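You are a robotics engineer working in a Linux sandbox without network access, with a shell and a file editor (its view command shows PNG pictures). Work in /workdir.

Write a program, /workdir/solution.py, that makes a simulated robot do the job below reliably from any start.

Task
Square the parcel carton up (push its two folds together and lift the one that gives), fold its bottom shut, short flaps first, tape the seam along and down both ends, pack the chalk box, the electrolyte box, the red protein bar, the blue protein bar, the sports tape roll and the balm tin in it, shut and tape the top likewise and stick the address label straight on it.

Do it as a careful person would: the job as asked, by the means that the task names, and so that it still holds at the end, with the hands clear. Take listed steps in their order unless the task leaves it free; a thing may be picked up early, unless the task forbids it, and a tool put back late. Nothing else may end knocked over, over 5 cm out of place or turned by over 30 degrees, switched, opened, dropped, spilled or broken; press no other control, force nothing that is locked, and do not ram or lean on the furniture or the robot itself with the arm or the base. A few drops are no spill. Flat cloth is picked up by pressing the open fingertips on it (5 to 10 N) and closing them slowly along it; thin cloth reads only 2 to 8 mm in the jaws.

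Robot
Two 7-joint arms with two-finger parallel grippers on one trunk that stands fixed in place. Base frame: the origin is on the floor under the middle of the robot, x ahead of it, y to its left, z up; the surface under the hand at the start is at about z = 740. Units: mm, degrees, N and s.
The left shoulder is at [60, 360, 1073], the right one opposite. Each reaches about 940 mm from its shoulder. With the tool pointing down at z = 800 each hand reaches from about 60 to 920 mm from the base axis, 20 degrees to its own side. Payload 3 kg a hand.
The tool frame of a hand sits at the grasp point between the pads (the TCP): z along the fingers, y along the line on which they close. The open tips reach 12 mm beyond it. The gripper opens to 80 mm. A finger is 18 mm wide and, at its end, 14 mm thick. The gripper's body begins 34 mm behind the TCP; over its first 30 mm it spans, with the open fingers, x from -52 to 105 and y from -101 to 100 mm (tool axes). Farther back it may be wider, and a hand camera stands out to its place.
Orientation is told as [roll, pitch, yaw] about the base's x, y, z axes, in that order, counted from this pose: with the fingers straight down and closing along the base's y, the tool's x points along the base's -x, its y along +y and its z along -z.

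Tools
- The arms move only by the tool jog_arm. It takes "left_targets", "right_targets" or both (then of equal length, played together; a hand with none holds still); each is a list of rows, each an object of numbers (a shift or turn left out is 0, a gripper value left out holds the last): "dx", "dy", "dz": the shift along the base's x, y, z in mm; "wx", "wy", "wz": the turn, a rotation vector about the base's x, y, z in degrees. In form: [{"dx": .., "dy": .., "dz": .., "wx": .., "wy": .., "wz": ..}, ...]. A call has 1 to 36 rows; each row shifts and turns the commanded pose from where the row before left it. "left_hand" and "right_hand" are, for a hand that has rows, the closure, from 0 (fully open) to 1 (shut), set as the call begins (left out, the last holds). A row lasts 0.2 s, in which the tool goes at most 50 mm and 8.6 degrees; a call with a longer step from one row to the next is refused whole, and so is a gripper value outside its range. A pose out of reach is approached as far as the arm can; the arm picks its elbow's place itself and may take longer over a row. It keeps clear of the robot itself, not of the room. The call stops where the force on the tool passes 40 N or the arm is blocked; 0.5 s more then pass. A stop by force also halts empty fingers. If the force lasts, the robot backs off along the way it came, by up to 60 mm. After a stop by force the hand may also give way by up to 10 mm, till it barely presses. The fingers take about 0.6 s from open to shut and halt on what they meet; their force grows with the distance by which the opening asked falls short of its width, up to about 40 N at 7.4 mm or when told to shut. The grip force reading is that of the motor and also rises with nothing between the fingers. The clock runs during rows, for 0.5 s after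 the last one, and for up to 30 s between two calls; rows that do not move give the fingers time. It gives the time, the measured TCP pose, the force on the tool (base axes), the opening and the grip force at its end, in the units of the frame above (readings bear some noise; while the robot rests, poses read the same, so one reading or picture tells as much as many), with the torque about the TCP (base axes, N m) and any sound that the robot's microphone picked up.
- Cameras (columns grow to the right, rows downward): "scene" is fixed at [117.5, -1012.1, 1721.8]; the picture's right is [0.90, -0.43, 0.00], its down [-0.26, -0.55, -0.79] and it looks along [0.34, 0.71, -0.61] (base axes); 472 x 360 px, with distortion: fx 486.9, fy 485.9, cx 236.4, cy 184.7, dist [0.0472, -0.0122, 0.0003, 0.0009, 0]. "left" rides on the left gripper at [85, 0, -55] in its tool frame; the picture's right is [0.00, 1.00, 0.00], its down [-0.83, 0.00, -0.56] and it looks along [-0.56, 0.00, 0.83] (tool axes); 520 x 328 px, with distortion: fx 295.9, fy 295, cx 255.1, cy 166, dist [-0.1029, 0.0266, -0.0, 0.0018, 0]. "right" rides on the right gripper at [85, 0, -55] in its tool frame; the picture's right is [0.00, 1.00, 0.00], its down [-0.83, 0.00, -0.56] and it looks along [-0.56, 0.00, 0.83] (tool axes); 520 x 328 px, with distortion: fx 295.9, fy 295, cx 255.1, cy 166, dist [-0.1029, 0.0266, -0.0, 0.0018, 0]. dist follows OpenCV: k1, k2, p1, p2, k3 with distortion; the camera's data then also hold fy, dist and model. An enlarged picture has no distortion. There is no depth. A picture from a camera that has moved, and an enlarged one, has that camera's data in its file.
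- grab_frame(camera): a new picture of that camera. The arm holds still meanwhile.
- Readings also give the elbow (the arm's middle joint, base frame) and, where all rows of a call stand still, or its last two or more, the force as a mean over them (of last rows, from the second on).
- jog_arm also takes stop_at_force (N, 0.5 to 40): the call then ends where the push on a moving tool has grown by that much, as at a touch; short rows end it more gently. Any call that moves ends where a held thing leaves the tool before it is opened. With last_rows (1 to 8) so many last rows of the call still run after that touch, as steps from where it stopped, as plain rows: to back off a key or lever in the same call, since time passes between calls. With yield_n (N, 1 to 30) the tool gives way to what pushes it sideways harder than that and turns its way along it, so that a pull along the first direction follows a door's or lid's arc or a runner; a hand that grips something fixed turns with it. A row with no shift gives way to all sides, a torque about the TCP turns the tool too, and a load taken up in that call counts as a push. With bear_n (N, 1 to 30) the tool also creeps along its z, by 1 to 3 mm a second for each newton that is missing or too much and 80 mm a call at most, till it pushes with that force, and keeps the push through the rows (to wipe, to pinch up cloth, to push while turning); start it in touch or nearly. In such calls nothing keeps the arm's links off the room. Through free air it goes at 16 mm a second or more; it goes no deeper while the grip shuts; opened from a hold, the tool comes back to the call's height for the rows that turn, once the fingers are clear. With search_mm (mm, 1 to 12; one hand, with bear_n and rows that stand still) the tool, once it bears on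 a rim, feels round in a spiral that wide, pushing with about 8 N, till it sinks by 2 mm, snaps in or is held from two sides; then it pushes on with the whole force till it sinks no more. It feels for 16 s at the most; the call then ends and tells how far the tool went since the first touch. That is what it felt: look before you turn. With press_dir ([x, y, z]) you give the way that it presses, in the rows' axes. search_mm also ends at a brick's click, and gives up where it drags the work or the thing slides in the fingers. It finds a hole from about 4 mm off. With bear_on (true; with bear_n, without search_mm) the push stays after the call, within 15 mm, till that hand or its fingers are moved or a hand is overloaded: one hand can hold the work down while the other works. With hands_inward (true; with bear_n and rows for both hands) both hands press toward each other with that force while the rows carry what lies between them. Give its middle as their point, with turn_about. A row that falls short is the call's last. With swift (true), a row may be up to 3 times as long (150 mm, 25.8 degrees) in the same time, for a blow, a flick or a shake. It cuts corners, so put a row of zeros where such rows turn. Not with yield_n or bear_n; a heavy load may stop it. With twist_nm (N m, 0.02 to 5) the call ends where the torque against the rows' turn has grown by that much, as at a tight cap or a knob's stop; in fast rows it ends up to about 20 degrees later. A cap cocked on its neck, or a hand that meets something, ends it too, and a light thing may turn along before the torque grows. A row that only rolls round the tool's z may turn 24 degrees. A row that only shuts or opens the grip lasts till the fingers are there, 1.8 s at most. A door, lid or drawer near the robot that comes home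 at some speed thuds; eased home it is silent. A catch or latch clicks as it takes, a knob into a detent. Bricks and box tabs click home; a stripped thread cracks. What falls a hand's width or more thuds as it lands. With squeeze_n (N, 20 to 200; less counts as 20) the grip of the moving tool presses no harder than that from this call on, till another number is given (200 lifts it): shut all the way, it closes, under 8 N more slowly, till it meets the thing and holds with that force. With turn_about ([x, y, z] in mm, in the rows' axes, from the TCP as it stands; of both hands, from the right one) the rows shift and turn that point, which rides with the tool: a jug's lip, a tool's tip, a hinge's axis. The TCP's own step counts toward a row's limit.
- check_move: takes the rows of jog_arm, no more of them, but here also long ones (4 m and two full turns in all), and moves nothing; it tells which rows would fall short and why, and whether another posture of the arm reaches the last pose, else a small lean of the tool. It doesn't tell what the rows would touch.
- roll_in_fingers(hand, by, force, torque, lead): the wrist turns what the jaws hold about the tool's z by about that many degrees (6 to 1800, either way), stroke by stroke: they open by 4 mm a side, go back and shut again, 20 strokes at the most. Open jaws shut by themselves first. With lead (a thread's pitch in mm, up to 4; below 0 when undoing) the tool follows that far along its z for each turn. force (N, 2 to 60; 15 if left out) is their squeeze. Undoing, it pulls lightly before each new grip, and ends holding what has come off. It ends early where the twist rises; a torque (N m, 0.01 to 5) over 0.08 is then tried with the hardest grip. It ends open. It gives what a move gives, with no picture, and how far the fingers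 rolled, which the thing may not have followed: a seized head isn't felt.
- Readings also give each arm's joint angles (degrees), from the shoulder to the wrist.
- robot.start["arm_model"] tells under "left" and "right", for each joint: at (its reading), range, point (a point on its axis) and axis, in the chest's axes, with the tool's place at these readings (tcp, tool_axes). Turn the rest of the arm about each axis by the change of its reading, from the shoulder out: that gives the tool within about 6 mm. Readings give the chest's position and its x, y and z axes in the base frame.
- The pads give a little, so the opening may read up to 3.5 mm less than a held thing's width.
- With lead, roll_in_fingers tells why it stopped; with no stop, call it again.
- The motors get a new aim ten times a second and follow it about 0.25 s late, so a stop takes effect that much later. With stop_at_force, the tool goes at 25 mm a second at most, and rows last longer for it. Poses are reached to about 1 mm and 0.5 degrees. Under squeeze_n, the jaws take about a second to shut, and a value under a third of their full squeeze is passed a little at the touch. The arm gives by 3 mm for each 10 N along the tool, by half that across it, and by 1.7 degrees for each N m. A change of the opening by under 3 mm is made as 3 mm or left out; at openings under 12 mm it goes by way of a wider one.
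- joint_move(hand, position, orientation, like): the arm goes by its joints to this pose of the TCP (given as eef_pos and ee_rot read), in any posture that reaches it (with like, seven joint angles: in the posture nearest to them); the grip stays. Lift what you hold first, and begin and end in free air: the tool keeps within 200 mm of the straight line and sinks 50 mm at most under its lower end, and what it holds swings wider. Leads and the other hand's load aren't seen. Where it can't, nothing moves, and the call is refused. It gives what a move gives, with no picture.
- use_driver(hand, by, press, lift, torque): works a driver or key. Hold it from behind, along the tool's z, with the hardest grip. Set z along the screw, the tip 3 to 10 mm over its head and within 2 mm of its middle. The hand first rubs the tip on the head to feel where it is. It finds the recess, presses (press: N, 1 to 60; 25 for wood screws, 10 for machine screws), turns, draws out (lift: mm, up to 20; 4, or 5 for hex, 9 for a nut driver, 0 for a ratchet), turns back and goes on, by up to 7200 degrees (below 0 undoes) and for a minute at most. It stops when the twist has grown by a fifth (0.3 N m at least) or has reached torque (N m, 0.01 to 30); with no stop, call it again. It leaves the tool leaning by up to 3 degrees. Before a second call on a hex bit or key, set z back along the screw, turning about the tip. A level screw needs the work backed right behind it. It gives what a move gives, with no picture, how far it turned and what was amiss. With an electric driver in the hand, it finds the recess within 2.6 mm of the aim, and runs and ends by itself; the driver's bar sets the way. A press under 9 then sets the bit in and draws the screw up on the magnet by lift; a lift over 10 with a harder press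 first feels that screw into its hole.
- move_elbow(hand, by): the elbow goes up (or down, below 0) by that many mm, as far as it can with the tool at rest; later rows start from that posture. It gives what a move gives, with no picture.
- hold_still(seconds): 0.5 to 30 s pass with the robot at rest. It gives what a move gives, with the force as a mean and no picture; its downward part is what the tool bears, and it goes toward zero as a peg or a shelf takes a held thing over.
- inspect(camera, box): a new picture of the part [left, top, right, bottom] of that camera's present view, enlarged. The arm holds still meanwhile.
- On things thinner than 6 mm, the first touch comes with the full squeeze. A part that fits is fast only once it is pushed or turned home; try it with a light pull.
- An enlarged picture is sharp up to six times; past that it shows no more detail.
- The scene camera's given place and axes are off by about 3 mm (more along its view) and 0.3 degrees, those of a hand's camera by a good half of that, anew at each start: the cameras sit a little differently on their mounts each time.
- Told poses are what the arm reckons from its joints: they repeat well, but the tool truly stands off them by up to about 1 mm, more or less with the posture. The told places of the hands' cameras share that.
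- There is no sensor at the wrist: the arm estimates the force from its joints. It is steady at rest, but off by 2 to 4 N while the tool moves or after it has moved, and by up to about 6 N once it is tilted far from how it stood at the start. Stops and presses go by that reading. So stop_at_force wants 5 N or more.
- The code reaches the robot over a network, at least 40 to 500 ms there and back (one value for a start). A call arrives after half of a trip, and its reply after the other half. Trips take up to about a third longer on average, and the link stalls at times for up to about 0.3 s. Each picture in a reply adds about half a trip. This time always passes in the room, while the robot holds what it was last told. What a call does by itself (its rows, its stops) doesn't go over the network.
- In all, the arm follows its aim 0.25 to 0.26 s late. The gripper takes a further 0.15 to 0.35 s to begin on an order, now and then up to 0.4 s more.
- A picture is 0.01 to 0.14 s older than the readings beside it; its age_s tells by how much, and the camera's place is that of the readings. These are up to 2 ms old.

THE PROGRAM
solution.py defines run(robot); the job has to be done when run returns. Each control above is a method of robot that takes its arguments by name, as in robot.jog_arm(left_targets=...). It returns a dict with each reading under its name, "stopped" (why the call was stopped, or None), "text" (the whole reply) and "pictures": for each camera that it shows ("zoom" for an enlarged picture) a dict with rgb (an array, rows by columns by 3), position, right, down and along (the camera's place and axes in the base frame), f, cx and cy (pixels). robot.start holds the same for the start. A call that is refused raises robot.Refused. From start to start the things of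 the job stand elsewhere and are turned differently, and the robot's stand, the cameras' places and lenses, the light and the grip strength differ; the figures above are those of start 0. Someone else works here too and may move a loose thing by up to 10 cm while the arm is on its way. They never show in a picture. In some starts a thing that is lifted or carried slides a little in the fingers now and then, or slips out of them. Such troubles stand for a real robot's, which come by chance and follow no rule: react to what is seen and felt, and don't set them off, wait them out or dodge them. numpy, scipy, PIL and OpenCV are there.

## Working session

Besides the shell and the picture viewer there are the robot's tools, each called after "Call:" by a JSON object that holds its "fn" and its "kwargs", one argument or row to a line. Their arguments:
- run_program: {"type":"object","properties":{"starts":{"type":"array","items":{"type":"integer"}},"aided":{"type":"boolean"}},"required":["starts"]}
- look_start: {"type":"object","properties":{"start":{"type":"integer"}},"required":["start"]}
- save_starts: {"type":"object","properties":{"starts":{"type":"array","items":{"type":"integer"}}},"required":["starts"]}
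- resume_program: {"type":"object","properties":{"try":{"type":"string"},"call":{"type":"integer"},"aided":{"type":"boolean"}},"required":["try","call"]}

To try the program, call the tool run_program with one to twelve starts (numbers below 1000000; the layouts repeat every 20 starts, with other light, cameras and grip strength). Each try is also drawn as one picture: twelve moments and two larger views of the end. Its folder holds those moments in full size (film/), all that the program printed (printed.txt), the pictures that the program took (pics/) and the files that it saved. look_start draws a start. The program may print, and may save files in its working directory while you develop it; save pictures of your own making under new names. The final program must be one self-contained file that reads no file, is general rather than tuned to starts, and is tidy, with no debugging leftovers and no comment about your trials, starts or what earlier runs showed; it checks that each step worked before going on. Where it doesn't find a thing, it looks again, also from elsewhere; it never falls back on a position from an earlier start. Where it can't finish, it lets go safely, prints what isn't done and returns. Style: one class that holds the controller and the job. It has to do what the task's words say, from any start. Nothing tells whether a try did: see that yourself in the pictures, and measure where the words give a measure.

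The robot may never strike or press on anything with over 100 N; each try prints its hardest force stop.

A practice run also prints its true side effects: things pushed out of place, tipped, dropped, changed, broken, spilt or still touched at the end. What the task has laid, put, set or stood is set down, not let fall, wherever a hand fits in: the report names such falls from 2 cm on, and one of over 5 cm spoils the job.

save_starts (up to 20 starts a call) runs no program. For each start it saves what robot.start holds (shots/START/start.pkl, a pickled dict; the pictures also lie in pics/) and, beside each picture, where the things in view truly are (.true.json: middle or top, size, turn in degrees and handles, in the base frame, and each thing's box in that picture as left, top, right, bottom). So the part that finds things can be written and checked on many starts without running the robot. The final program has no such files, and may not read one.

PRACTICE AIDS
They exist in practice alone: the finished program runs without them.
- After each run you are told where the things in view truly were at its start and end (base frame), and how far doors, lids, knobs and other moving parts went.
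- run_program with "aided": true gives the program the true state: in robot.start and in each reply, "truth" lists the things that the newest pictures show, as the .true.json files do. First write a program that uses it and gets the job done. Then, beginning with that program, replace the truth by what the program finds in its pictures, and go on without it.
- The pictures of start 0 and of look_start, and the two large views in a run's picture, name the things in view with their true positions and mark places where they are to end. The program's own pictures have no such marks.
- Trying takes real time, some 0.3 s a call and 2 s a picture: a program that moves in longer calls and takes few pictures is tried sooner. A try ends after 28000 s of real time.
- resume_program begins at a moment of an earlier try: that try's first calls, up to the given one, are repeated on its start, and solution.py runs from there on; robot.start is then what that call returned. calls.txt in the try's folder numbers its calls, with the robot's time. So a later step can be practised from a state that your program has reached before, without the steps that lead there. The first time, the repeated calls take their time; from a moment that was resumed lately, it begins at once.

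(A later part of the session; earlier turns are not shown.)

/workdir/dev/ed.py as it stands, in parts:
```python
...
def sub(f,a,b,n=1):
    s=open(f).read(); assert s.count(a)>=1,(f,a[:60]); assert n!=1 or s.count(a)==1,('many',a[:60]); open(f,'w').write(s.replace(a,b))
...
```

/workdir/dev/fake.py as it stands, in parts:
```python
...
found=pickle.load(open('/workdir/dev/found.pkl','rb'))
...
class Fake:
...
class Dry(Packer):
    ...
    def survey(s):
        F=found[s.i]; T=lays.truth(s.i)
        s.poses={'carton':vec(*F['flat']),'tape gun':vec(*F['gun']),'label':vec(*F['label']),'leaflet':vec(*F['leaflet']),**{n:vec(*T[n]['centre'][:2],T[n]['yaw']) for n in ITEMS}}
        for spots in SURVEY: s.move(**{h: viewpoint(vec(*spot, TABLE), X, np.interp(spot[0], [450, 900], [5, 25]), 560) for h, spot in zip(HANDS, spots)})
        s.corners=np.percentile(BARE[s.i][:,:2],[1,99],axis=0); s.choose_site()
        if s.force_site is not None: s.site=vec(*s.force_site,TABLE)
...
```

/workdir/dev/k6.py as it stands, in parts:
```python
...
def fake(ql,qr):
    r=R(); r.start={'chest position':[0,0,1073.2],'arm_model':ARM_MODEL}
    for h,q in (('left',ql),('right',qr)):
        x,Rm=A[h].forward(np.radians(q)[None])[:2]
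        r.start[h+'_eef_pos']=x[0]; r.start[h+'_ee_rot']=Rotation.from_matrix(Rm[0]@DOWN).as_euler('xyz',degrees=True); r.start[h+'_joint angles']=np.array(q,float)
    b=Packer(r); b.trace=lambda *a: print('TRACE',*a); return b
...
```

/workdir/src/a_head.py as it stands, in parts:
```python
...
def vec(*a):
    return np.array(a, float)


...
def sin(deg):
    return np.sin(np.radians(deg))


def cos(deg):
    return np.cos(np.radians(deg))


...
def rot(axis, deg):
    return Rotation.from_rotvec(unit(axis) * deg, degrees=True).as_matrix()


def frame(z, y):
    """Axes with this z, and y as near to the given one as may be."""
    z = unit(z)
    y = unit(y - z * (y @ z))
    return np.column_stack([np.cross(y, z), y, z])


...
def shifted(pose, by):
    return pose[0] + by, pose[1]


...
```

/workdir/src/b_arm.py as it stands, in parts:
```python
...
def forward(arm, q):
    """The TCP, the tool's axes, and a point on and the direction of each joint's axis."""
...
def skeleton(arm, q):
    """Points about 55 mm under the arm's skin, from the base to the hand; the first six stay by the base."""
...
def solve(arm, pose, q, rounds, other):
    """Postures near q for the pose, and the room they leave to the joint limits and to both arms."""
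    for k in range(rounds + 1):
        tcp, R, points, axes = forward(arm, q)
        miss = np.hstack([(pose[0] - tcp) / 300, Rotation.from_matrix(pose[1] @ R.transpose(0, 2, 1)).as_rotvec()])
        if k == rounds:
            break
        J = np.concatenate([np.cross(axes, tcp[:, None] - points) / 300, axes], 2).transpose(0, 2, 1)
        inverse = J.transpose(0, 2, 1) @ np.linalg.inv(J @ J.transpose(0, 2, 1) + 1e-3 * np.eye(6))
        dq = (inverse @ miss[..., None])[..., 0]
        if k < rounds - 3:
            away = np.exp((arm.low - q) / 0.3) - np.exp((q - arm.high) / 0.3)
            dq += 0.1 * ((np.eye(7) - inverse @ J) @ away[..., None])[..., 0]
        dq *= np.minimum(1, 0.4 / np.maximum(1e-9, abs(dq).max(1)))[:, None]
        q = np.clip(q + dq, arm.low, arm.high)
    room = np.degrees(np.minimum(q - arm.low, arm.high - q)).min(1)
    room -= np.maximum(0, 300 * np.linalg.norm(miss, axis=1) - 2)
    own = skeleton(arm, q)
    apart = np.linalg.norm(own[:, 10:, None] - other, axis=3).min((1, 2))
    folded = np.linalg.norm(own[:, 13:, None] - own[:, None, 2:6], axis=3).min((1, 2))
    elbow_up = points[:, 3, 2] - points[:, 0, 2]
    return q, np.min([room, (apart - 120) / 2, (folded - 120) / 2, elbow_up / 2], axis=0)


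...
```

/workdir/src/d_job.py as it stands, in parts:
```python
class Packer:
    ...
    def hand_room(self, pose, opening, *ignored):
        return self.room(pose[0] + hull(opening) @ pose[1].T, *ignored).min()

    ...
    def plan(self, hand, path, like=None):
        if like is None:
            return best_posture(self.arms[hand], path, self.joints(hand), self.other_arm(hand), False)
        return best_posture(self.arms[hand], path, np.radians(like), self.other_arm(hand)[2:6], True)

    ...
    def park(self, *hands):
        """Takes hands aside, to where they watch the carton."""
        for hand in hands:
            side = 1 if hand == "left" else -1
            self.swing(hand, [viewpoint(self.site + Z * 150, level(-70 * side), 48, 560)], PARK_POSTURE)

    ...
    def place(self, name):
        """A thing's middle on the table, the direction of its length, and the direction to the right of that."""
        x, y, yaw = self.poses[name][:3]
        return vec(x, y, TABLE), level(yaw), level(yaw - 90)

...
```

```bash
cd /workdir; cat dev/mk.py; cat dev/dbg.py; cat dev/sum.sh; cat dev/ed.py; ls dev runs | head -150
```

```text
#!/usr/bin/env python3
"""mk.py [stop=N] [resume=runs/NNN_startX:step] [set='python'] [extra=file]"""
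import sys,glob,base64,pickle,ast
o=dict(a.split('=',1) for a in sys.argv[1:])
s=''.join(open(f).read() for f in sorted(glob.glob('/workdir/src/[a-y]_*.py')))+open('/workdir/dev/dbg.py').read()
if 'stop' in o: s+=f"STOP = {o['stop']}\n"
if 'resume' in o:
    d,k=o['resume'].split(':'); b=open(f'/workdir/runs/{d}/state{k}.pkl','rb').read()
    s+=f"RESUME = {base64.b64encode(b)!r}\n"; print('resume try',d,'call',pickle.loads(b)['n'])
if 'set' in o: s+=o['set']+'\n'
if 'extra' in o: s+=open(o['extra']).read()
ast.parse(s); open('/workdir/solution.py','w').write(s)


# ---- DEBUG ----
import json, time, pickle, base64, traceback
from PIL import Image
ARM_MODEL = {'left': {'at': [1.29, -12.35, 0.11, 143.59, -0.06, 48.71, 1.34], 'range': [[-164.0, 164.0], [-99.0, 99.0], [-164.0, 164.0], [6.0, 174.0], [-164.0, 164.0], [-33.0, 179.0], [-209.0, 119.0]], 'point': [[60.0, 360.0, 0.0], [60.0, 360.0, 0.0], [-7.6, 361.5, 308.7], [73.0, 359.5, 326.3], [416.0, 351.3, 135.3], [416.0, 351.3, 135.3], [504.1, 349.2, 28.3]], 'axis': [[0.0, 0.0, -1.0], [0.0225, 0.9997, 0.0], [0.2139, -0.0048, -0.9768], [0.0244, 0.9997, 0.0004], [-0.7518, 0.0181, 0.6592], [0.0251, 0.9997, 0.0012], [-0.0009, -0.0012, 1.0]], 'slides': [False, False, False, False, False, False, False], 'tcp': [504.2, 349.3, -71.7], 'tool_axes': [[-1.0, 0.0018, -0.0009], [0.0018, 1.0, 0.0012], [0.0009, 0.0012, -1.0]]}, 'right': {'at': [30.84, -3.15, 4.28, 127.99, 0.32, 55.28, 34.98], 'range': [[-164.0, 164.0], [-99.0, 99.0], [-164.0, 164.0], [6.0, 174.0], [-164.0, 164.0], [-33.0, 179.0], [-209.0, 119.0]], 'point': [[60.0, -360.0, 0.0], [60.0, -360.0, 0.0], [45.1, -368.9, 315.5], [112.5, -321.5, 320.0], [409.2, -113.6, 168.3], [409.2, -113.6, 168.3], [481.1, -63.4, 61.1]], 'axis': [[0.0, 0.0, 1.0], [-0.5126, 0.8586, 0.0], [-0.0471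, -0.0281, 0.9985], [-0.5752, 0.818, -0.0041], [0.6726, 0.4701, -0.5715], [-0.5726, 0.8198, 0.0005], [-0.0023, -0.001, -1.0]], 'slides': [False, False, False, False, False, False, False], 'tcp': [480.9, -63.5, -38.9], 'tool_axes': [[-1.0, 0.0008, 0.0023], [0.0008, 1.0, -0.001], [-0.0023, -0.001, -1.0]]}}
MAXT = 4; PICS = True; JOINTS = (); STOP = None; RESUME = None; TORQUE = ()
PAL = dict(table=(60,90,110),grey=(128,128,128),card=(190,140,90),red=(255,0,0),green=(0,200,0),blue=(0,0,255),purple=(170,0,220),yellow=(255,255,0),orange=(255,130,0),white=(255,255,255),black=(0,0,0),hidden=(255,170,200))
SHAPES = dict(FLAT=FLAT, LYING=LYING_TUBE, STANDING=STANDING_TUBE, SIDE=ON_ITS_SIDE, **{f'{n}{t}': d[t] for n, d in dict(OPEN=OPEN, HALF=HALF_OPEN, SHUT=SHUT).items() for t in d})
def shape_name(t): return [n for n, s in SHAPES.items() if s is t][0]
def log(*a):
    print(*a, file=open('log.txt', 'a'))
class Stop(BaseException): pass
class Proxy:
    def __init__(s, r): s.r = r; s.n = 0; s.start = r.start; s.Refused = r.Refused; s.heard = []; s.T = {}
    def __getattr__(s, name):
        def call(**k):
            s.n += 1
            try: rep = getattr(s.r, name)(**k)
            except s.Refused as w: log('   refused', name, str(w)[:100]); raise
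            s.heard += [l.split(':', 1)[-1].strip() for l in rep['text'].split('\n') if 'heard' in l]
            if name == 'grab_frame': s.T = {t['name']: t for t in rep.get('truth', [])}
            if rep['stopped'] and not k.get('stop_at_force'): log('   STOPPED #%d' % s.n, name, rep['stopped'][:150])
            return rep
        return call
def _keep(pic, name):
    Image.fromarray(pic['rgb']).save(f'{name}.png')
    json.dump({k: (v.tolist() if isinstance(v, np.ndarray) else v) for k, v in pic.items() if k != 'rgb'}, open(f'{name}.json', 'w'))
def _state(self):
    return dict(n=self.robot.n, cameras=self.cameras, poses=self.poses, shape=shape_name(self.things['carton']), site=self.site, loads={h: tuple(l) for h, l in self.loads.items()}, aim=self.aim,
                extra={k: v for k, v in vars(self).items() if k not in ('robot', 'last', 'arms', 'aim', 'loads', 'cameras', 'things', 'poses', 'site', 'raw', 'steps', 'truths', 'pic')}, model=self.robot.start['arm_model'])
def _trace(self, tag, cam='scene'):
    self.k = getattr(self, 'k', 0) + 1
    if tag.startswith('=='):
        self.step = getattr(self, 'step', -1) + 1
        pickle.dump(_state(self), open(f'state{self.step}.pkl', 'wb'))
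        log(tag, 'step', self.step, '#%d' % self.robot.n, 't%.0f' % self.last['clock'])
        if STOP is not None and self.step >= STOP: raise Stop
        return
    T = {}
    if PICS and cam:
        _keep(self.robot.grab_frame(camera=cam)['pictures'][cam], f't{self.k:03d}_' + tag.split()[0]); T = self.robot.T
    c = T.get('parcel carton', {})
    ang = {''.join(w[0] for w in n.split()[2:]) if not n.startswith('parcel carton b') else 'k' + ''.join(w[0] for w in n.split()[3:]): t['now'] for n, t in T.items() if 'now' in t}
    f = lambda h: str(np.round(self.last[h + '_wrist_force']).astype(int).tolist()).replace(' ', '') + (' T' + str(np.round(self.last[h + '_ft_torque'], 2).tolist()).replace(' ', '') if h in TORQUE else '') + ' o%.1f' % self.opening(h) + (' g%.0f' % self.last[h + '_grasp_force'] if tag.startswith('lifted') and h == 'right' else '') + ' m%.0f' % np.degrees(np.minimum(self.joints(h) - self.arms[h].low, self.arms[h].high - self.joints(h))).min()
    log(f'{self.k}', tag, '#%d t%.0f' % (self.robot.n, self.last['clock']), *([[int(x) for x in c['centre']], c.get('yaw'), c.get('tilt')] if c else []), ' '.join(f'{k}={v:.0f}' for k, v in sorted(ang.items()) if abs(v) > 2.5 and abs(v - 90) > 2.5), 'L', f('left'), 'R', f('right'), *dict.fromkeys(self.robot.heard))
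    self.robot.heard = []
def _true(self, name, pose):
    T = self.truths
    if name != 'carton':
        t = [t for n, t in T.items() if n.endswith({'label': 'address label'}.get(name, name))]
        return '' if not t or name == 'leaflet' else 'err %.1f %.1f %.1f' % (*(pose[:2] - t[0]['centre'][:2]), wrap(pose[2] - t[0]['yaw'], 90))
    s = shape_name(self.things[name]); cs = []; ss = []
    if s == 'FLAT' and 'parcel carton' in T:
        t = T['parcel carton']; return 'err %.1f %.1f %.1f' % (*(pose[:2] - t['centre'][:2] - 85 * level(t['yaw'])[:2]), wrap(pose[2] - t['yaw'], 90))
    if s[:4] in ('OPEN', 'HALF', 'SHUT'):
        for n, t in T.items():
            if 'flap' in n and 'pivot' in t:
                ax = unit(vec(*t['axis'][:2], 0)); long = n.split()[2] in ('front', 'back'); nr = np.cross(ax, Z)
                cs.append(min([vec(*t['pivot'][:2], 0) + k * nr * (87 if long else 121.5) for k in (1, -1)], key=lambda p: np.linalg.norm(p[:2] - pose[:2])))
                if long: ss.append(wrap(pose[2] - heading(ax), 180))
        if cs: return 'err %.1f %.1f %.1f' % (*(pose[:2] - np.mean(cs, 0)[:2]), np.mean(ss) if ss else np.nan)
    return ' '.join('%.0f' % t['now'] for n, t in T.items() if 'now' in t and 'flap' not in n)
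def _seen(self, name, quality, pose, views):
    self.k = getattr(self, 'k', 0) + 1
    thing = self.things[name]
    log(f'{self.k}   see', shape_name(thing) if name == 'carton' else name, 'q%.2f' % quality, None if pose is None else pose.round().astype(int).tolist(), '' if pose is None else _true(self, name, pose), '' if quality >= thing.least else 'FAIL')
    if len(views) <= 2:
        ims = []
        for v in views:
            im = np.array([PAL[c] for c in COLOURS], np.uint8)[v.colour]; raw = self.raw.get(id(v.colour), im).copy()
            if pose is not None:
                w, c = silhouette(v, thing.shape(*pose[3:]), pose); m = (c > 127).astype(np.uint8); e = m - cv2.erode(m, np.ones((3, 3))); im[w][e > 0] = raw[w][e > 0] = (0, 255, 255)
            ims.append(np.vstack([raw, im]))
        Image.fromarray(np.hstack(ims)).save(f's{self.k:03d}_{name.split()[0]}.png')
        pickle.dump(dict(name=name, shape=shape_name(self.things['carton']), pose=pose, before=self.poses.get(name), views=[tuple(v) for v in views], truth=self.truths), open(f's{self.k:03d}.pkl', 'wb'))
        self.truths = {}
_snap = Packer.snap; _look = Packer.look
def _snap2(self, hand):
    pic = _snap(self, hand); self.truths.update(self.robot.T); self.pic = pic
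    return pic
def _look2(self, hand):
    v = _look(self, hand); p = self.pic
    self.raw = dict(list(self.raw.items())[-3:]); self.raw[id(v.colour)] = cv2.undistort(p['rgb'], np.array([[p['f'], 0, p['cx']], [0, p['fy'], p['cy']], [0, 0, 1]]), np.array(p['dist'])); del self.pic
    return v
def _planned(self, hand, room, path):
    if room < 8: log('      plan', hand, 'room %.0f' % room, path[0][0].round())
_move = Packer.move; _tj = Packer.turn_joints
def _move2(self, *a, **k):
    try: return _move(self, *a, **k)
    finally:
        for h in JOINTS:
            if h in k: log('      q', h[0], np.degrees(self.joints(h)).round().astype(int).tolist(), self.pose(h)[0].round().astype(int).tolist())
def _tj2(self, hand, goal, *a):
    _tj(self, hand, goal, *a)
    if hand in JOINTS: log('      J', np.degrees(goal).round().astype(int).tolist(), '->', np.degrees(self.joints(hand)).round().astype(int).tolist())
def _trouble(self):
    log('TROUBLE', *[f'{f.name}:{f.lineno}' for f in traceback.extract_tb(__import__('sys').exc_info()[2])][1:-1], repr(__import__('sys').exc_info()[1])[:200]); self.trace('trouble')
    for h in HANDS: log('    ', h, self.pose(h)[0].round().astype(int).tolist(), np.degrees(self.joints(h)).round().astype(int).tolist())
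    self.troubles = getattr(self, 'troubles', 0) + 1
    if self.troubles > MAXT: raise Stop
def _inside(self, name, view, spots):
    self.k += 1; c, s, far = self.place('carton'); t = [t for n, t in self.truths.items() if n.endswith(name)]
    log(self.k, '  inside', name, '%.4f' % spots, *[('true', int((t['centre'] - c) @ s), int((t['centre'] - c) @ far), int(t['centre'][2] - TABLE), int(wrap(t['yaw'] - heading(s), 90)), t['tilt']) for t in t])
    Image.fromarray(np.vstack([self.raw[id(view.colour)], np.array([PAL[c] for c in COLOURS], np.uint8)[view.colour]])).save(f's{self.k:03d}_inside.png'); self.truths = {}
Packer.trace = _trace; Packer.seen = _seen; Packer.planned = _planned; Packer.snap = _snap2; Packer.look = _look2; Packer.move = _move2; Packer.turn_joints = _tj2; Packer.trouble = _trouble; Packer.inside = _inside
def begin(robot):
    S = pickle.loads(base64.b64decode(RESUME)) if RESUME else None
    if 'arm_model' not in robot.start: robot.start['arm_model'] = S['model'] if S else ARM_MODEL
    b = Packer(Proxy(robot)); b.raw = {}; b.truths = {}
    if S:
        b.robot.n = S['n']; b.things['carton'] = SHAPES[S['shape']]; vars(b).update(S['extra']); b.step -= 1
        for k in ('cameras', 'poses', 'site', 'aim'): setattr(b, k, S[k])
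        b.loads = {h: Load(*l) for h, l in S['loads'].items()}
        steps = b.steps; first = b.step + 1; b.steps = lambda: steps()[first:]
    return b
def run(robot):
    b = begin(robot); t0 = time.process_time()
    try: b.run()
    except Stop: pass
    except Exception: log(traceback.format_exc()); raise
    log('end t%.0f cpu %.0f' % (b.last['clock'], time.process_time() - t0))
#!/bin/bash
# sum.sh RUN : the gist of each start's log
cd /workdir/runs
for d in $1_start*; do echo "== $d $(tail -1 $d/log.txt) $(grep '^==' $d/log.txt | tail -1 | cut -c1-40)"
grep -E "FAIL|TROUBLE|STOPPED|refused|swing-?[0-9]| plan |Traceback|Error|^[0-9]+ end q|aside [a-z]" $d/log.txt | sed -E "s/ #[0-9]+ t[0-9]+ .* L \[.*//; s/; the commanded.*//; s/_(move|tj)2:[0-9]+ //" | cut -c1-${2:-170} | head -${3:-12}
grep -E "inside" $d/log.txt | sed -E "s/ +inside ([a-z]+)[a-z ]* / \1 /; s/'true', //" | tr -d ',' | tr '\n' ';' | cut -c1-400; echo
done
A,B,C,D=['/workdir/src/'+n for n in('a_head.py','b_arm.py','c_see.py','d_job.py')]
def sub(f,a,b,n=1):
    s=open(f).read(); assert s.count(a)>=1,(f,a[:60]); assert n!=1 or s.count(a)==1,('many',a[:60]); open(f,'w').write(s.replace(a,b))
def between(f,a,b,new):
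    s=open(f).read(); i=s.index(a); j=s.index(b,i); open(f,'w').write(s[:i]+new+s[j:])
dev:
all.sh
bare.pkl
base.py
col.py
cstat.py
dbg.py
drawlays.py
e_label.py
ed.py
fake.py
found.pkl
k6.py
kin.py
kk.py
last.sh
lay.py
lays.py
mk.py
mont.py
ortho.py
p5.py
pv.py
sitemap.py
sites.py
sum.sh
t_item.py
t_tape.py
t_tape2.py
why.py
x1.py
x2.py

runs:
002_start1
003_start4
004_start4
005_start19
006_start19
007_start19
008_start19
009_start19
010_start19
011_start19
012_start19
013_start19
014_start19
015_start19
016_start19
017_start19
018_start19
019_start19
020_start2
021_start2
022_start2
023_start2
024_start2
025_start2
026_start2
027_start2
028_start2
029_start2
030_start2
031_start2
032_start2
033_start2
034_start2
035_start2
036_start2
037_start2
038_start2
039_start2
040_start2
041_start2
042_start2
043_start2
044_start2
044_start6
045_start6
046_start6
047_start6
048_start2
048_start6
049_start6
050_start2
050_start6
051_start2
052_start14
052_start2
052_start5
053_start1
053_start14
054_start1
054_start14
055_start1
055_start7
056_start1
056_start7
057_start7
058_start7
059_start7
060_start20
060_start21
060_start22
060_start23
060_start24
060_start25
060_start26
060_start27
060_start28
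060_start29
061_start24
062_start24
063_start24
064_start24
065_start24
066_start24
067_start24
068_start24
069_start24
070_start24
071_start24
072_start24
073_start24
074_start24
075_start24
076_start24
077_start30
077_start31
077_start32
077_start33
077_start34
077_start35
077_start36
077_start37
077_start38
077_start39
078_start20
078_start21
078_start22
078_start24
079_start20
079_start24
080_start24
081_start20
081_start22
081_start24
081_start28
081_start34
081_start37
```

```bash
cd /workdir; tail -22 runs/087_start107/log.txt | cut -c1-220; ls runs/087_start107 | tr '\n' ' ' | tail -c 700; ls runs/087_start107/film; grep -n "would meet" -r runs/08*/log.txt | cut -c1-200
```

```text
172 trouble #650 t1328 [587, 55, 792] -62.0 90  L [0,0,-1] o66.0 m19 R [3,4,1] o36.0 m7
     left [386, 256, 1124] [11, -46, 1, 154, 15, 63, -57]
     right [387, -401, 866] [54, -30, -85, 166, -147, 19, 20]
      plan right room 8 [ 392. -401.  891.]
173   see label q0.99 [458, -405, -3] err -0.5 0.8 0.6 
TROUBLE take_label:1478 _move2:1617 Trouble("right hand out of reach, approached as far as the arm can: row 3 (row 3: the arm would meet the robot's body; short by 15.0 mm and 0.0 degrees)")
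174 trouble #665 t1354 [587, 55, 792] -62.0 90  L [1,1,-1] o66.0 m35 R [1,2,2] o36.0 m8
     left [370, 266, 1232] [15, -47, -3, 139, 9, 81, -58]
     right [388, -401, 864] [55, -30, -86, 166, -148, 19, 21]
      plan right room 8 [ 392. -401.  891.]
175   see label q0.99 [458, -405, -3] err -0.3 0.8 0.6 
TROUBLE take_label:1478 _move2:1617 Trouble("right hand out of reach, approached as far as the arm can: row 2 (row 2: the arm would meet the robot's body; short by 4.0 mm and 0.0 degrees)")
176 trouble #679 t1379 [587, 55, 792] -62.0 90  L [-2,0,0] o66.0 m35 R [0,4,1] o36.0 m8
     left [369, 266, 1232] [15, -48, -4, 139, 10, 81, -58]
     right [388, -401, 865] [54, -30, -86, 166, -148, 19, 20]
      plan right room 8 [ 392. -401.  891.]
177   see label q0.99 [457, -405, -3] err -0.5 0.7 0.8 
TROUBLE take_label:1478 _move2:1617 Trouble("right hand out of reach, approached as far as the arm can: row 2 (row 2: the arm would meet the robot's body; short by 4.0 mm and 0.0 degrees)")
178 trouble #693 t1404 [587, 55, 792] -62.0 90  L [0,1,0] o66.0 m35 R [1,3,3] o36.0 m7
     left [370, 266, 1232] [15, -47, -4, 139, 10, 81, -58]
     right [388, -401, 864] [54, -30, -86, 166, -148, 19, 20]
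end t1404 cpu 61
071_lies.png t075_left.json t075_left.png t076_turned.json t076_turned.png t077_stands.json t077_stands.png t084_in.json t084_in.png t094_in.json t094_in.png t108_in.json t108_in.png t122_in.json t122_in.png t129_in.json t129_in.png t136_in.json t136_in.png t141_short.json t141_short.png t142_shortoff.json t142_shortoff.png t145_hold.json t145_hold.png t146_f1.json t146_f1.png t147_f2.json t147_f2.png t148_shut.json t148_shut.png t154_inhand.json t154_inhand.png t166_pressed.json t166_pressed.png t167_slid.json t167_slid.png t169_tape.json t169_tape.png t172_trouble.json t172_trouble.png t174_trouble.json t174_trouble.png t176_trouble.json t176_trouble.png t178_trouble.json t178_trouble.png 00_0s.png
01_77s.png
02_161s.png
03_297s.png
04_508s.png
05_581s.png
06_763s.png
07_1047s.png
08_1180s.png
09_1291s.png
10_1355s.png
11_1404s.png
runs/081_start24/log.txt:62:GIVE UP run:519 seal:1042 tape:1134 roll:1113 _move2:1387 move:572 Trouble('right hand out of reach, approached as far as the arm can: row 4 (row 4: the arm would meet the 
runs/081_start37/log.txt:62:GIVE UP run:519 seal:1042 tape:1135 roll:1113 _move2:1387 move:572 Trouble('right hand out of reach, approached as far as the arm can: row 1 (row 1: the arm would meet the 
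runs/082_start53/log.txt:34:TROUBLE square_up:907 stand_up:999 _move2:1532 Trouble("left hand out of reach, approached as far as the arm can: row 6 (row 6: the arm would meet the robot's body; short b
runs/084_start57/log.txt:58:TROUBLE seal:1168 tape:1285 roll:1253 _move2:1579 Trouble('right hand out of reach, approached as far as the arm can: row 2 (row 2: the arm would meet the other arm; short 
runs/084_start60/log.txt:58:TROUBLE seal:1168 tape:1285 roll:1253 _move2:1579 Trouble('right hand out of reach, approached as far as the arm can: row 1 (row 1: the arm would meet the other arm; short 
runs/085_start46/log.txt:65:   check [481. -38.] right hand would fall short: row 6, 7, 8, 9, 10, 11, 12, 13, 14, 15, 16, 17, 18, 19, 20 (row 6: the arm would meet the other arm; short by 4.0 mm and 0
runs/085_start57/log.txt:59:   check [532.   5.] right hand would fall short: row 1, 2, 3, 4, 5, 6, 7, 8, 9, 10, 11, 12, 13, 14, 15, 16, 17, 18, 19, 20 (row 1: the arm would meet the other arm; short 
runs/085_start60/log.txt:59:   check [546.  19.] right hand would fall short: row 1, 2, 3, 4, 5, 6, 7, 8, 9, 10, 11, 12, 13, 14, 15, 16, 17, 18, 19, 20 (row 1: the arm would meet the other arm; short 
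runs/086_start113/log.txt:34:TROUBLE square_up:928 stand_up:1021 _move2:1579 Trouble("left hand out of reach, approached as far as the arm can: row 3 (row 3: the arm would meet the robot's body; short
runs/087_start107/log.txt:175:TROUBLE take_label:1478 _move2:1617 Trouble("right hand out of reach, approached as far as the arm can: row 2 (row 2: the arm would meet the robot's body; short by 5.0 mm
runs/087_start107/log.txt:181:TROUBLE take_label:1478 _move2:1617 Trouble("right hand out of reach, approached as far as the arm can: row 3 (row 3: the arm would meet the robot's body; short by 15.0 m
runs/087_start107/log.txt:187:TROUBLE take_label:1478 _move2:1617 Trouble("right hand out of reach, approached as far as the arm can: row 2 (row 2: the arm would meet the robot's body; short by 4.0 mm
runs/087_start107/log.txt:193:TROUBLE take_label:1478 _move2:1617 Trouble("right hand out of reach, approached as far as the arm can: row 2 (row 2: the arm would meet the robot's body; short by 4.0 mm
```

View /workdir/runs/087_start107/film/10_1355s.png

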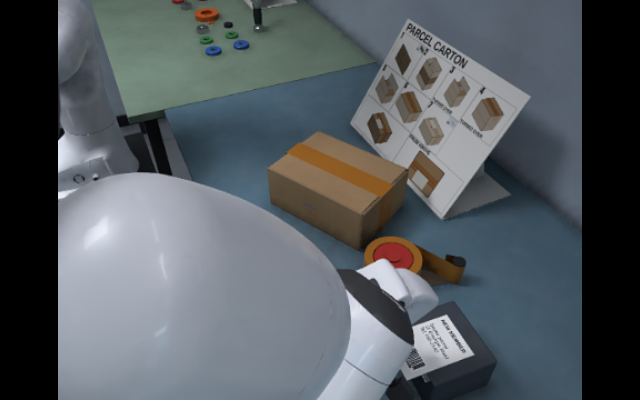

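```bash
cd /workdir; cat dev/fake.py | head -90; cat dev/all.sh; cat dev/lays.py | head -30
```

```text
"""kinematic dry run: fake.py layouts... ; prints per step the least joint room and the least hand clearance"""
import sys,glob,pickle,inspect,time,collections; sys.path.insert(0,'/workdir/dev')
for f in sorted(glob.glob('/workdir/src/[a-y]_*.py')): exec(compile(open(f).read(),f,'exec'))
import lays
found=pickle.load(open('/workdir/dev/found.pkl','rb'))
BARE=pickle.load(open('/workdir/dev/bare.pkl','rb'))
class Fake:
    class Refused(Exception): pass
    def __init__(s,i):
        s.start=pickle.load(open(f'/workdir/shots/{i}/start.pkl','rb')); s.t=0; s.calls=0; s.ones=0
        ch=np.array(s.start['chest position'],float); s.arms={h:read_arm(s.start['arm_model'][h],ch) for h in HANDS}
        s.q={h:np.radians(s.start[h+'_joint angles']) for h in HANDS}; s.o=dict(left=80,right=80); s.low={}
        s.P={h:tuple(v[0] for v in forward(s.arms[h],s.q[h][None])[:2]) for h in HANDS}; s.start.update(s.rep())
    def rep(s):
        r=dict(clock=s.t,stopped=None,text=' rip'); s.calls+=1
        for h in HANDS:
            r[h+'_eef_pos']=s.P[h][0]; r[h+'_ee_rot']=Rotation.from_matrix(s.P[h][1]@DOWN).as_euler('xyz',degrees=True); r[h+'_opening']=s.o[h]; r[h+'_joint angles']=np.degrees(s.q[h]); r[h+'_wrist_force']=Z*2.5*s.ones
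        return r
    def where(s):
        fr=[f.function for f in inspect.stack(0)]
        return [f for f in fr if f in vars(Packer) and f not in('move','nudge','set_jaws','swing','turn_joints','run','sightings','attempt','lift','approach','grasp')]+['-']
    def note(s,key,v):
        s.low[key]=min(s.low.get(key,1e9),v)
    def check(s,h,w):
        b=s.b; o=HANDS[h=='left']; tcp,R=s.P[h]; pts=tcp+b.outline(h)@R.T
        if w in('open_tube',): pts=pts[:-18]
        for n,p in b.poses.items():
            if n!='carton': s.note((w,h[0],n),distance(pts,b.things[n].bodies,p).min())
        sk=skeleton(s.arms[h],s.q[h][None])[0]
        if 'leaflet' in b.poses: s.note((w,h[0],'leaflet/arm'),distance(sk[:22],b.things['leaflet'].bodies,b.poses['leaflet']).min()-55)
        if h in b.loads and b.loads[h].name=='tape gun': s.note((w,h[0],'load/arm'),cKDTree(skeleton(s.arms[o],s.q[o][None])[0]).query(pts[-len(b.loads[h].points):])[0].min()-55)
        s.note((w,h[0],'table/arm'),sk[10:22,2].min()-TABLE-55)
    def jog_arm(s,**k):
        W=s.where(); w=W[0]
        for h in HANDS:
            if h+'_hand' in k:
                o=80*(1-k[h+'_hand'])
                if o==0: o={'stand_up':3.3,'true_up':3.3,'fold_long':3.3,'take_gun':22,'take_label':.2}.get(w,0)
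                if o==0 and w=='pick': o=ITEMS[s.b.item].width-1
                s.o[h]=o
        n=len(k.get('left_targets') or k['right_targets']); assert 1<=n<=36; s.ones=s.ones+1 if n<=2 else 0
        for j in range(n):
            for h in HANDS:
                if h+'_targets' not in k: continue
                r=k[h+'_targets'][j]; d=vec(r['dx'],r['dy'],r['dz']); t=vec(r['wx'],r['wy'],r['wz']); assert np.linalg.norm(d)<=50 and np.linalg.norm(t)<=8.6,(w,d,t)
                if not (d.any() or abs(t).max()>1e-6): continue
                s.P[h]=s.P[h][0]+d,Rotation.from_rotvec(t,degrees=True).as_matrix()@s.P[h][1]
                o=HANDS[h=='left']; q,room=solve(s.arms[h],s.P[h],s.q[h][None],4,skeleton(s.arms[o],s.q[o][None])[0]); s.q[h]=q[0]
                s.note((w,h[0],'JOINT'),solve(s.arms[h],s.P[h],q,0,np.full((1,3),1e4))[1][0]); s.note((w,h[0],'ARMS'),room[0] if room[0]<solve(s.arms[h],s.P[h],q,0,np.full((1,3),1e4))[1][0] else 99); s.check(h,w)
        s.t+=n*.2+.8; return s.rep()
    def joint_move(s,hand,position,orientation,like):
        w=s.where()[0]; q0=s.q[hand]
        for q in np.linspace(q0,np.radians(like),12):
            s.q[hand]=q; s.P[hand]=tuple(v[0] for v in forward(s.arms[hand],q[None])[:2]); s.check(hand,w+'~')
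        s.t+=1+np.degrees(abs(q-q0).max())/40; return s.rep()
    def hold_still(s,seconds): s.t+=seconds; return s.rep()
class Dry(Packer):
    def trace(s,tag,cam=None):
        if tag.startswith(("site","swing","aside","spot","rake")): s.notes.append(tag+('' if tag[1]!='w' else ':'+s.robot.where()[1]))
    def planned(s,h,room,path): pass
    def look(s,h): return None
    def sight(s,name,views,rigid=1): return True
    def pick(s,name): s.item=name; Packer.pick(s,name)
    def inside(s,*a): pass
    def roller_in_hand(s): return (GUN_ROLLER - GUN_GRIP) @ GUN_TOOL
    def trouble(s): raise
    def lies_inside(s,name):
        Packer.lies_inside(s,name); return True
    def watch(s):
        if s.things['carton'] is STANDING_TUBE and s.poses['carton'][3]>80: s.poses['carton'][3]=88
        return Packer.watch(s)
    def survey(s):
        F=found[s.i]; T=lays.truth(s.i)
        s.poses={'carton':vec(*F['flat']),'tape gun':vec(*F['gun']),'label':vec(*F['label']),'leaflet':vec(*F['leaflet']),**{n:vec(*T[n]['centre'][:2],T[n]['yaw']) for n in ITEMS}}
        for spots in SURVEY: s.move(**{h: viewpoint(vec(*spot, TABLE), X, np.interp(spot[0], [450, 900], [5, 25]), 560) for h, spot in zip(HANDS, spots)})
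        s.corners=np.percentile(BARE[s.i][:,:2],[1,99],axis=0); s.choose_site()
        if s.force_site is not None: s.site=vec(*s.force_site,TABLE)
Packer.trace=Packer.planned=None
fit=lambda v,t,g,r=0:(1,np.array(g,float)); share=lambda *a:.1; taped=lambda *a:[1]; patches=lambda *a:[]; carried=lambda *a:None
def dry(i,site=None,steps=None):
    r=Fake(i); b=Dry(r); r.b=b; b.i=i; b.notes=[]; b.force_site=site
    for k,(what,step) in enumerate(b.steps()):
        if steps is None or k<steps: step()
    return r,b
if __name__=='__main__':
    for i in map(int,sys.argv[1:]):
        t0=time.time(); r,b=dry(i)
        bad=[f'{w}.{h}.{n.split()[0] if "/" not in n else n}={v:.0f}' for (w,h,n),v in r.low.items() if v<(9 if n=='JOINT' else 2 if n=='ARMS' else 0) and not (w=='open_tube' and n=='tape gun' and v>-4) and not (w in('pick',) and n in ITEMS) and not (w=='take_gun' and n=='tape gun') and not (w=='take_label' and n=='label') and not (w=='fold_long' and n=='ARMS' and v>-6)]
        print(i,*b.notes,'t%.0f calls %d cpu%.0f'%(r.t,r.calls,time.time()-t0),'\n    ',*bad,flush=True)
#!/bin/bash
cd /workdir; export OMP_NUM_THREADS=1; python3 dev/fake.py 0 1 2 3 4 5 6 7 8 9 > /tmp/f1.txt 2>&1 & python3 dev/fake.py 10 11 12 13 14 15 16 17 18 19 > /tmp/f2.txt 2>&1; wait; cat /tmp/f1.txt /tmp/f2.txt | sed 's/ t[0-9]* calls.*//' | paste - - | tr -s ' \t' ' '
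import json,glob,numpy as np,cv2
def rundir(i): return f'/workdir/runs/{"060" if i<10 else "077"}_start{20+i}'
def truth(i):
    T={}
    for f in glob.glob(f'/workdir/shots/{i}/pics/*.true.json'):
        j=json.load(open(f)); j=j if isinstance(j,list) else j.get('things',j)
        for t in j: T[t['name']]=t
    T.update(json.load(open(rundir(i)+'/truth.json')))
    for n in list(T):
        if 'tape gun' in n: T['gun']=T[n]
    if 'label feeder' not in T:
        t=T['address label']; a=np.radians(t['yaw']+90); T['label feeder']=dict(t,centre=[t['centre'][0]+26*np.cos(a),t['centre'][1]+26*np.sin(a),777])
    return T
ITEMS=('chalk box','electrolyte box','red protein bar','blue protein bar','sports tape roll','balm tin')
def px(p): p=np.array(p,float); return np.stack([(700-p[...,1])*0.28,(1000-p[...,0])*0.28],-1).round().astype(np.int32)
def rect(c,yaw,l,w):
    a=np.radians(yaw); u=np.array([np.cos(a),np.sin(a)]); v=np.array([-u[1],u[0]]); c=np.array(c[:2])
    return np.array([c+u*l/2*i+v*w/2*j for i,j in ((1,1),(1,-1),(-1,-1),(-1,1))])
def draw(i,extra=None):
    T=truth(i); im=np.full((224,400,3),255,np.uint8)
    for x in range(200,1001,100): cv2.line(im,tuple(px([x,700])),tuple(px([x,-750])),(225,225,225) if x!=500 else (170,170,170))
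    for y in range(-700,701,100): cv2.line(im,tuple(px([200,y])),tuple(px([1000,y])),(225,225,225) if y else (170,170,170))
    c=T['parcel carton']; y=np.radians(c['yaw']); e=np.array([np.cos(y),np.sin(y)]); f=np.array(c['centre'][:2])+85*e
    cv2.polylines(im,[px(rect(f,c['yaw'],410,271))],True,(30,110,170))
    for n,col in zip(ITEMS,((90,90,90),(0,160,0),(0,0,255),(255,0,0),(200,0,160),(0,190,220))):
        if n in T: t=T[n]; cv2.fillPoly(im,[px(rect(t['centre'],t['yaw'],*t['size'][:2]))],col)
        else: print(i,'no',n)
    g=T['gun']; a=np.radians(g['yaw']); u=np.array([np.cos(a),np.sin(a)]); v=np.array([-u[1],u[0]]); gc=np.array(g['centre'][:2])
    cv2.circle(im,tuple(px(gc+35*u+8.5*v)),int(55*.28),(0,120,255),-1); cv2.line(im,tuple(px(gc-153*u-17.5*v)),tuple(px(gc-23*u-17.5*v)),(0,0,200),6); cv2.circle(im,tuple(px(gc+141*u-50*v)),4,(0,0,0),-1)
    t=T['label feeder']; cv2.fillPoly(im,[px(rect(t['centre'],t['yaw'],120,118))],(40,40,40))
```

```bash
cd /workdir; cat > /tmp/lab.py <<'E'
import sys; sys.argv=['x']; exec(open('/workdir/dev/fake.py').read().split("if __name__")[0])
r=Fake(7); arm=r.arms['right']
for q in ([54,-30,-85,166,-147,19,20],[55,-30,-86,166,-148,19,21]):
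    q=np.radians([q]); own=skeleton(arm,q); d=np.linalg.norm(own[0,13:,None]-own[0,None,2:6],axis=2); i,j=np.unravel_index(d.argmin(),d.shape); print(d.min(),i+13,j+2,own[0,i+13].round(),own[0,j+2].round())
    tcp,R,p,a=forward(arm,q); print(p[0].round(), tcp.round())
for i in range(20):
    F=found[i]; lab=vec(*F['label']); print(i,lab.round(), np.linalg.norm(lab[:2]-(60,-360)).round(), 'gun',np.round(F['gun']))
E
python3 /tmp/lab.py; grep -h -E "^[0-9]+ (label|peeled)" runs/08[67]*/log.txt | cut -c1-150
```

```text
192.99854620572307 17 5 [ 249. -394. 1060.] [  60. -360. 1073.]
[[  60. -360. 1073.]
 [  60. -360. 1073.]
 [ -33. -488. 1347.]
 [  37. -531. 1350.]
 [ 288. -479. 1052.]
 [ 288. -479. 1052.]
 [ 332. -401.  947.]] [[ 392. -405.  867.]]
191.90601700819943 17 5 [ 248. -394. 1058.] [  60. -360. 1073.]
[[  60. -360. 1073.]
 [  60. -360. 1073.]
 [ -31. -490. 1347.]
 [  39. -533. 1349.]
 [ 288. -479. 1050.]
 [ 288. -479. 1050.]
 [ 331. -400.  945.]] [[ 390. -404.  864.]]
0 [ 666. -467.   15.] 615.0 gun [ 629. -262.  -17.]
1 [ 663. -540.  -10.] 629.0 gun [ 532. -361.  -13.]
2 [ 712. -465.   -0.] 660.0 gun [ 636. -304.    2.]
3 [ 642. -513.    4.] 601.0 gun [ 588. -330.   -6.]
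4 [ 562. -467.    0.] 513.0 gun [ 485. -307.    2.]
5 [ 636. -517.  -17.] 597.0 gun [ 687. -351.    0.]
6 [ 512. -466.   -0.] 464.0 gun [ 435. -306.    2.]
7 [ 459. -407.   -4.] 402.0 gun [ 476. -247.   -1.]
8 [ 793. -468.   -3.] 741.0 gun [ 680. -315.    0.]
9 [ 511. -418.    0.] 455.0 gun [ 435. -258.    2.]
10 [ 664. -517.   -0.] 624.0 gun [ 587. -356.    2.]
11 [ 574. -621.   22.] 577.0 gun [ 518. -439.    1.]
12 [ 778. -460.  -32.] 725.0 gun [ 684. -296.    4.]
13 [ 549. -470.    3.] 501.0 gun [ 530. -289.    2.]
14 [ 562. -395.   20.] 503.0 gun [ 614. -197.   -6.]
15 [ 546. -512.  -21.] 509.0 gun [ 675. -355.    4.]
16 [ 566. -467.   -0.] 517.0 gun [ 490. -307.    2.]
17 [ 646. -465.   17.] 595.0 gun [ 609. -278.    6.]
18 [ 694. -510.  -18.] 651.0 gun [ 596. -242.    7.]
19 [ 657. -492.    4.] 612.0 gun [ 549. -327.   -4.]
159 label 1 #616 t1302 [628, 53, 792] -64.0 90  L [-1,-1,1] o66.4 m26 R [5,-1,16] o3.4 m48
160 peeled 0.00 #619 t1308 [628, 53, 792] -64.0 90  L [-1,-1,1] o66.4 m26 R [1,-3,2] o0.2 m41
153 label 1 #607 t1104 [609, -1, 792] -62.0 90  L [1,2,-1] o67.0 m24 R [1,2,16] o3.2 m45
154 peeled 0.00 #610 t1110 [609, -1, 792] -62.0 90  L [1,2,-1] o67.0 m24 R [0,0,0] o0.4 m38
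161 label -1 #630 t1400 [568, 26, 792] -62.0 90  L [-2,0,-2] o66.1 m18 R [2,0,16] o5.0 m19
162 peeled 0.00 #633 t1406 [568, 26, 792] -62.0 90  L [-2,0,-2] o66.1 m18 R [-2,0,-1] o0.2 m16
150 label 1 #576 t1042 [666, 15, 792] -63.0 90  L [1,2,-1] o66.8 m32 R [-4,1,7] o4.9 m36
151 peeled 0.02 #579 t1047 [666, 15, 792] -63.0 90  L [1,2,1] o66.8 m32 R [0,0,-3] o0.4 m37
151 label 1 #581 t1158 [628, 19, 792] -61.0 90  L [0,-1,0] o66.0 m26 R [-7,2,18] o3.1 m43
152 peeled 0.00 #584 t1163 [628, 19, 792] -61.0 90  L [0,-2,0] o66.0 m26 R [1,3,0] o0.2 m37
161 label 1 #623 t1377 [590, -25, 792] -62.0 90  L [-1,0,0] o66.1 m23 R [-4,-1,9] o4.6 m35
162 peeled 0.00 #626 t1383 [590, -25, 792] -62.0 90  L [0,0,0] o66.1 m23 R [2,-3,0] o0.3 m34
170 label 1 #655 t1198 [605, 16, 792] -63.0 90  L [1,0,0] o65.8 m24 R [-7,0,16] o3.6 m28
171 peeled 0.00 #658 t1203 [605, 16, 792] -63.0 90  L [1,0,1] o65.8 m24 R [1,-1,0] o0.2 m28
159 label -1 #611 t1190 [572, 4, 792] -61.0 90  L [-2,-1,2] o66.0 m19 R [4,0,15] o5.2 m22
160 peeled 0.00 #614 t1195 [572, 4, 792] -61.0 90  L [-2,-1,2] o66.0 m19 R [3,0,0] o0.2 m21
161 label 1 #625 t1434 [592, 13, 792] -59.0 90  L [0,-1,0] o66.0 m20 R [0,0,20] o3.4 m26
162 peeled 0.00 #628 t1440 [592, 13, 792] -59.0 90  L [1,1,0] o66.0 m20 R [1,-2,1] o0.3 m24
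159 label 1 #603 t1230 [605, 14, 792] -62.0 90  L [0,0,2] o66.0 m23 R [-1,-1,13] o5.8 m27
160 peeled 0.00 #606 t1235 [605, 14, 792] -62.0 90  L [-1,0,1] o66.0 m23 R [1,0,0] o0.5 m28
```

```bash
cd /workdir; mkdir -p old/src13a; cp src/*.py old/src13a/; python3 - <<'E'
exec(open('/workdir/dev/ed.py').read())
sub(B,"own[:, 13:, None] - own[:, None, 2:6]","own[:, 13:, None] - own[:, None, :6]")
E
cat > /tmp/lab.py <<'E'
import sys; sys.argv=['x']; exec(open('/workdir/dev/fake.py').read().split("if __name__")[0])
for i in (7,9,6,14,8):
    r=Fake(i); b=Dry(r); r.b=b; b.i=i; b.notes=[]; b.force_site=None; b.survey(); b.park('left','right')
    centre,d,_=b.place('label')
    for pitch in (54,64):
      for side in (1,-1):
        out=[]
        for skew in (0,20,-20,35,-35):
            tool=frame(d*cos(pitch)-Z*sin(pitch),Z*side)@rot(Y,skew); g=(centre-d*44+Z*81-tool[:,2]*12,tool)
            way=[shifted(g,by) for by in (Z*60-d*15,-d*24,0,Z*105)]
            room,q=b.plan('right',way); out.append('%d:%.0f/%.0f'%(skew,room,b.hand_room(shifted(g,-d*24),36,'label')))
        print(i,pitch,side,*out)
E
python3 /tmp/lab.py
```

```text
7 54 1 0:-4/80 20:11/99 -20:3/48 35:6/108 -35:4/22
7 54 -1 0:0/74 20:7/59 -20:11/96 35:4/53 -35:3/115
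7 64 1 0:7/88 20:9/109 -20:12/52 35:7/118 -35:6/24
7 64 -1 0:9/77 20:11/59 -20:11/96 35:6/53 -35:8/116
9 54 1 0:10/70 20:13/92 -20:15/38 35:16/107 -35:12/12
9 54 -1 0:13/78 20:14/63 -20:17/95 35:12/43 -35:9/107
9 64 1 0:10/78 20:14/99 -20:8/42 35:18/107 -35:14/14
9 64 -1 0:13/78 20:13/62 -20:11/96 35:14/47 -35:16/107
6 54 1 0:15/70 20:15/91 -20:16/38 35:20/107 -35:13/12
6 54 -1 0:18/78 20:13/62 -20:11/94 35:13/42 -35:13/107
6 64 1 0:15/78 20:16/99 -20:17/42 35:22/107 -35:15/14
6 64 -1 0:14/78 20:15/61 -20:14/96 35:15/47 -35:20/107
14 54 1 0:22/121 20:25/155 -20:10/95 35:32/184 -35:21/78
14 54 -1 0:22/157 20:19/140 -20:18/174 35:20/122 -35:27/184
14 64 1 0:19/116 20:26/148 -20:21/91 35:34/172 -35:24/77
14 64 -1 0:22/147 20:23/133 -20:23/162 35:22/118 -35:31/172
8 54 1 0:37/70 20:60/89 -20:33/38 35:57/95 -35:27/12
8 54 -1 0:34/60 20:51/43 -20:36/78 35:59/28 -35:39/95
8 64 1 0:35/78 20:60/94 -20:38/42 35:56/95 -35:29/14
8 64 -1 0:36/67 20:40/48 -20:47/80 35:59/32 -35:45/95
```

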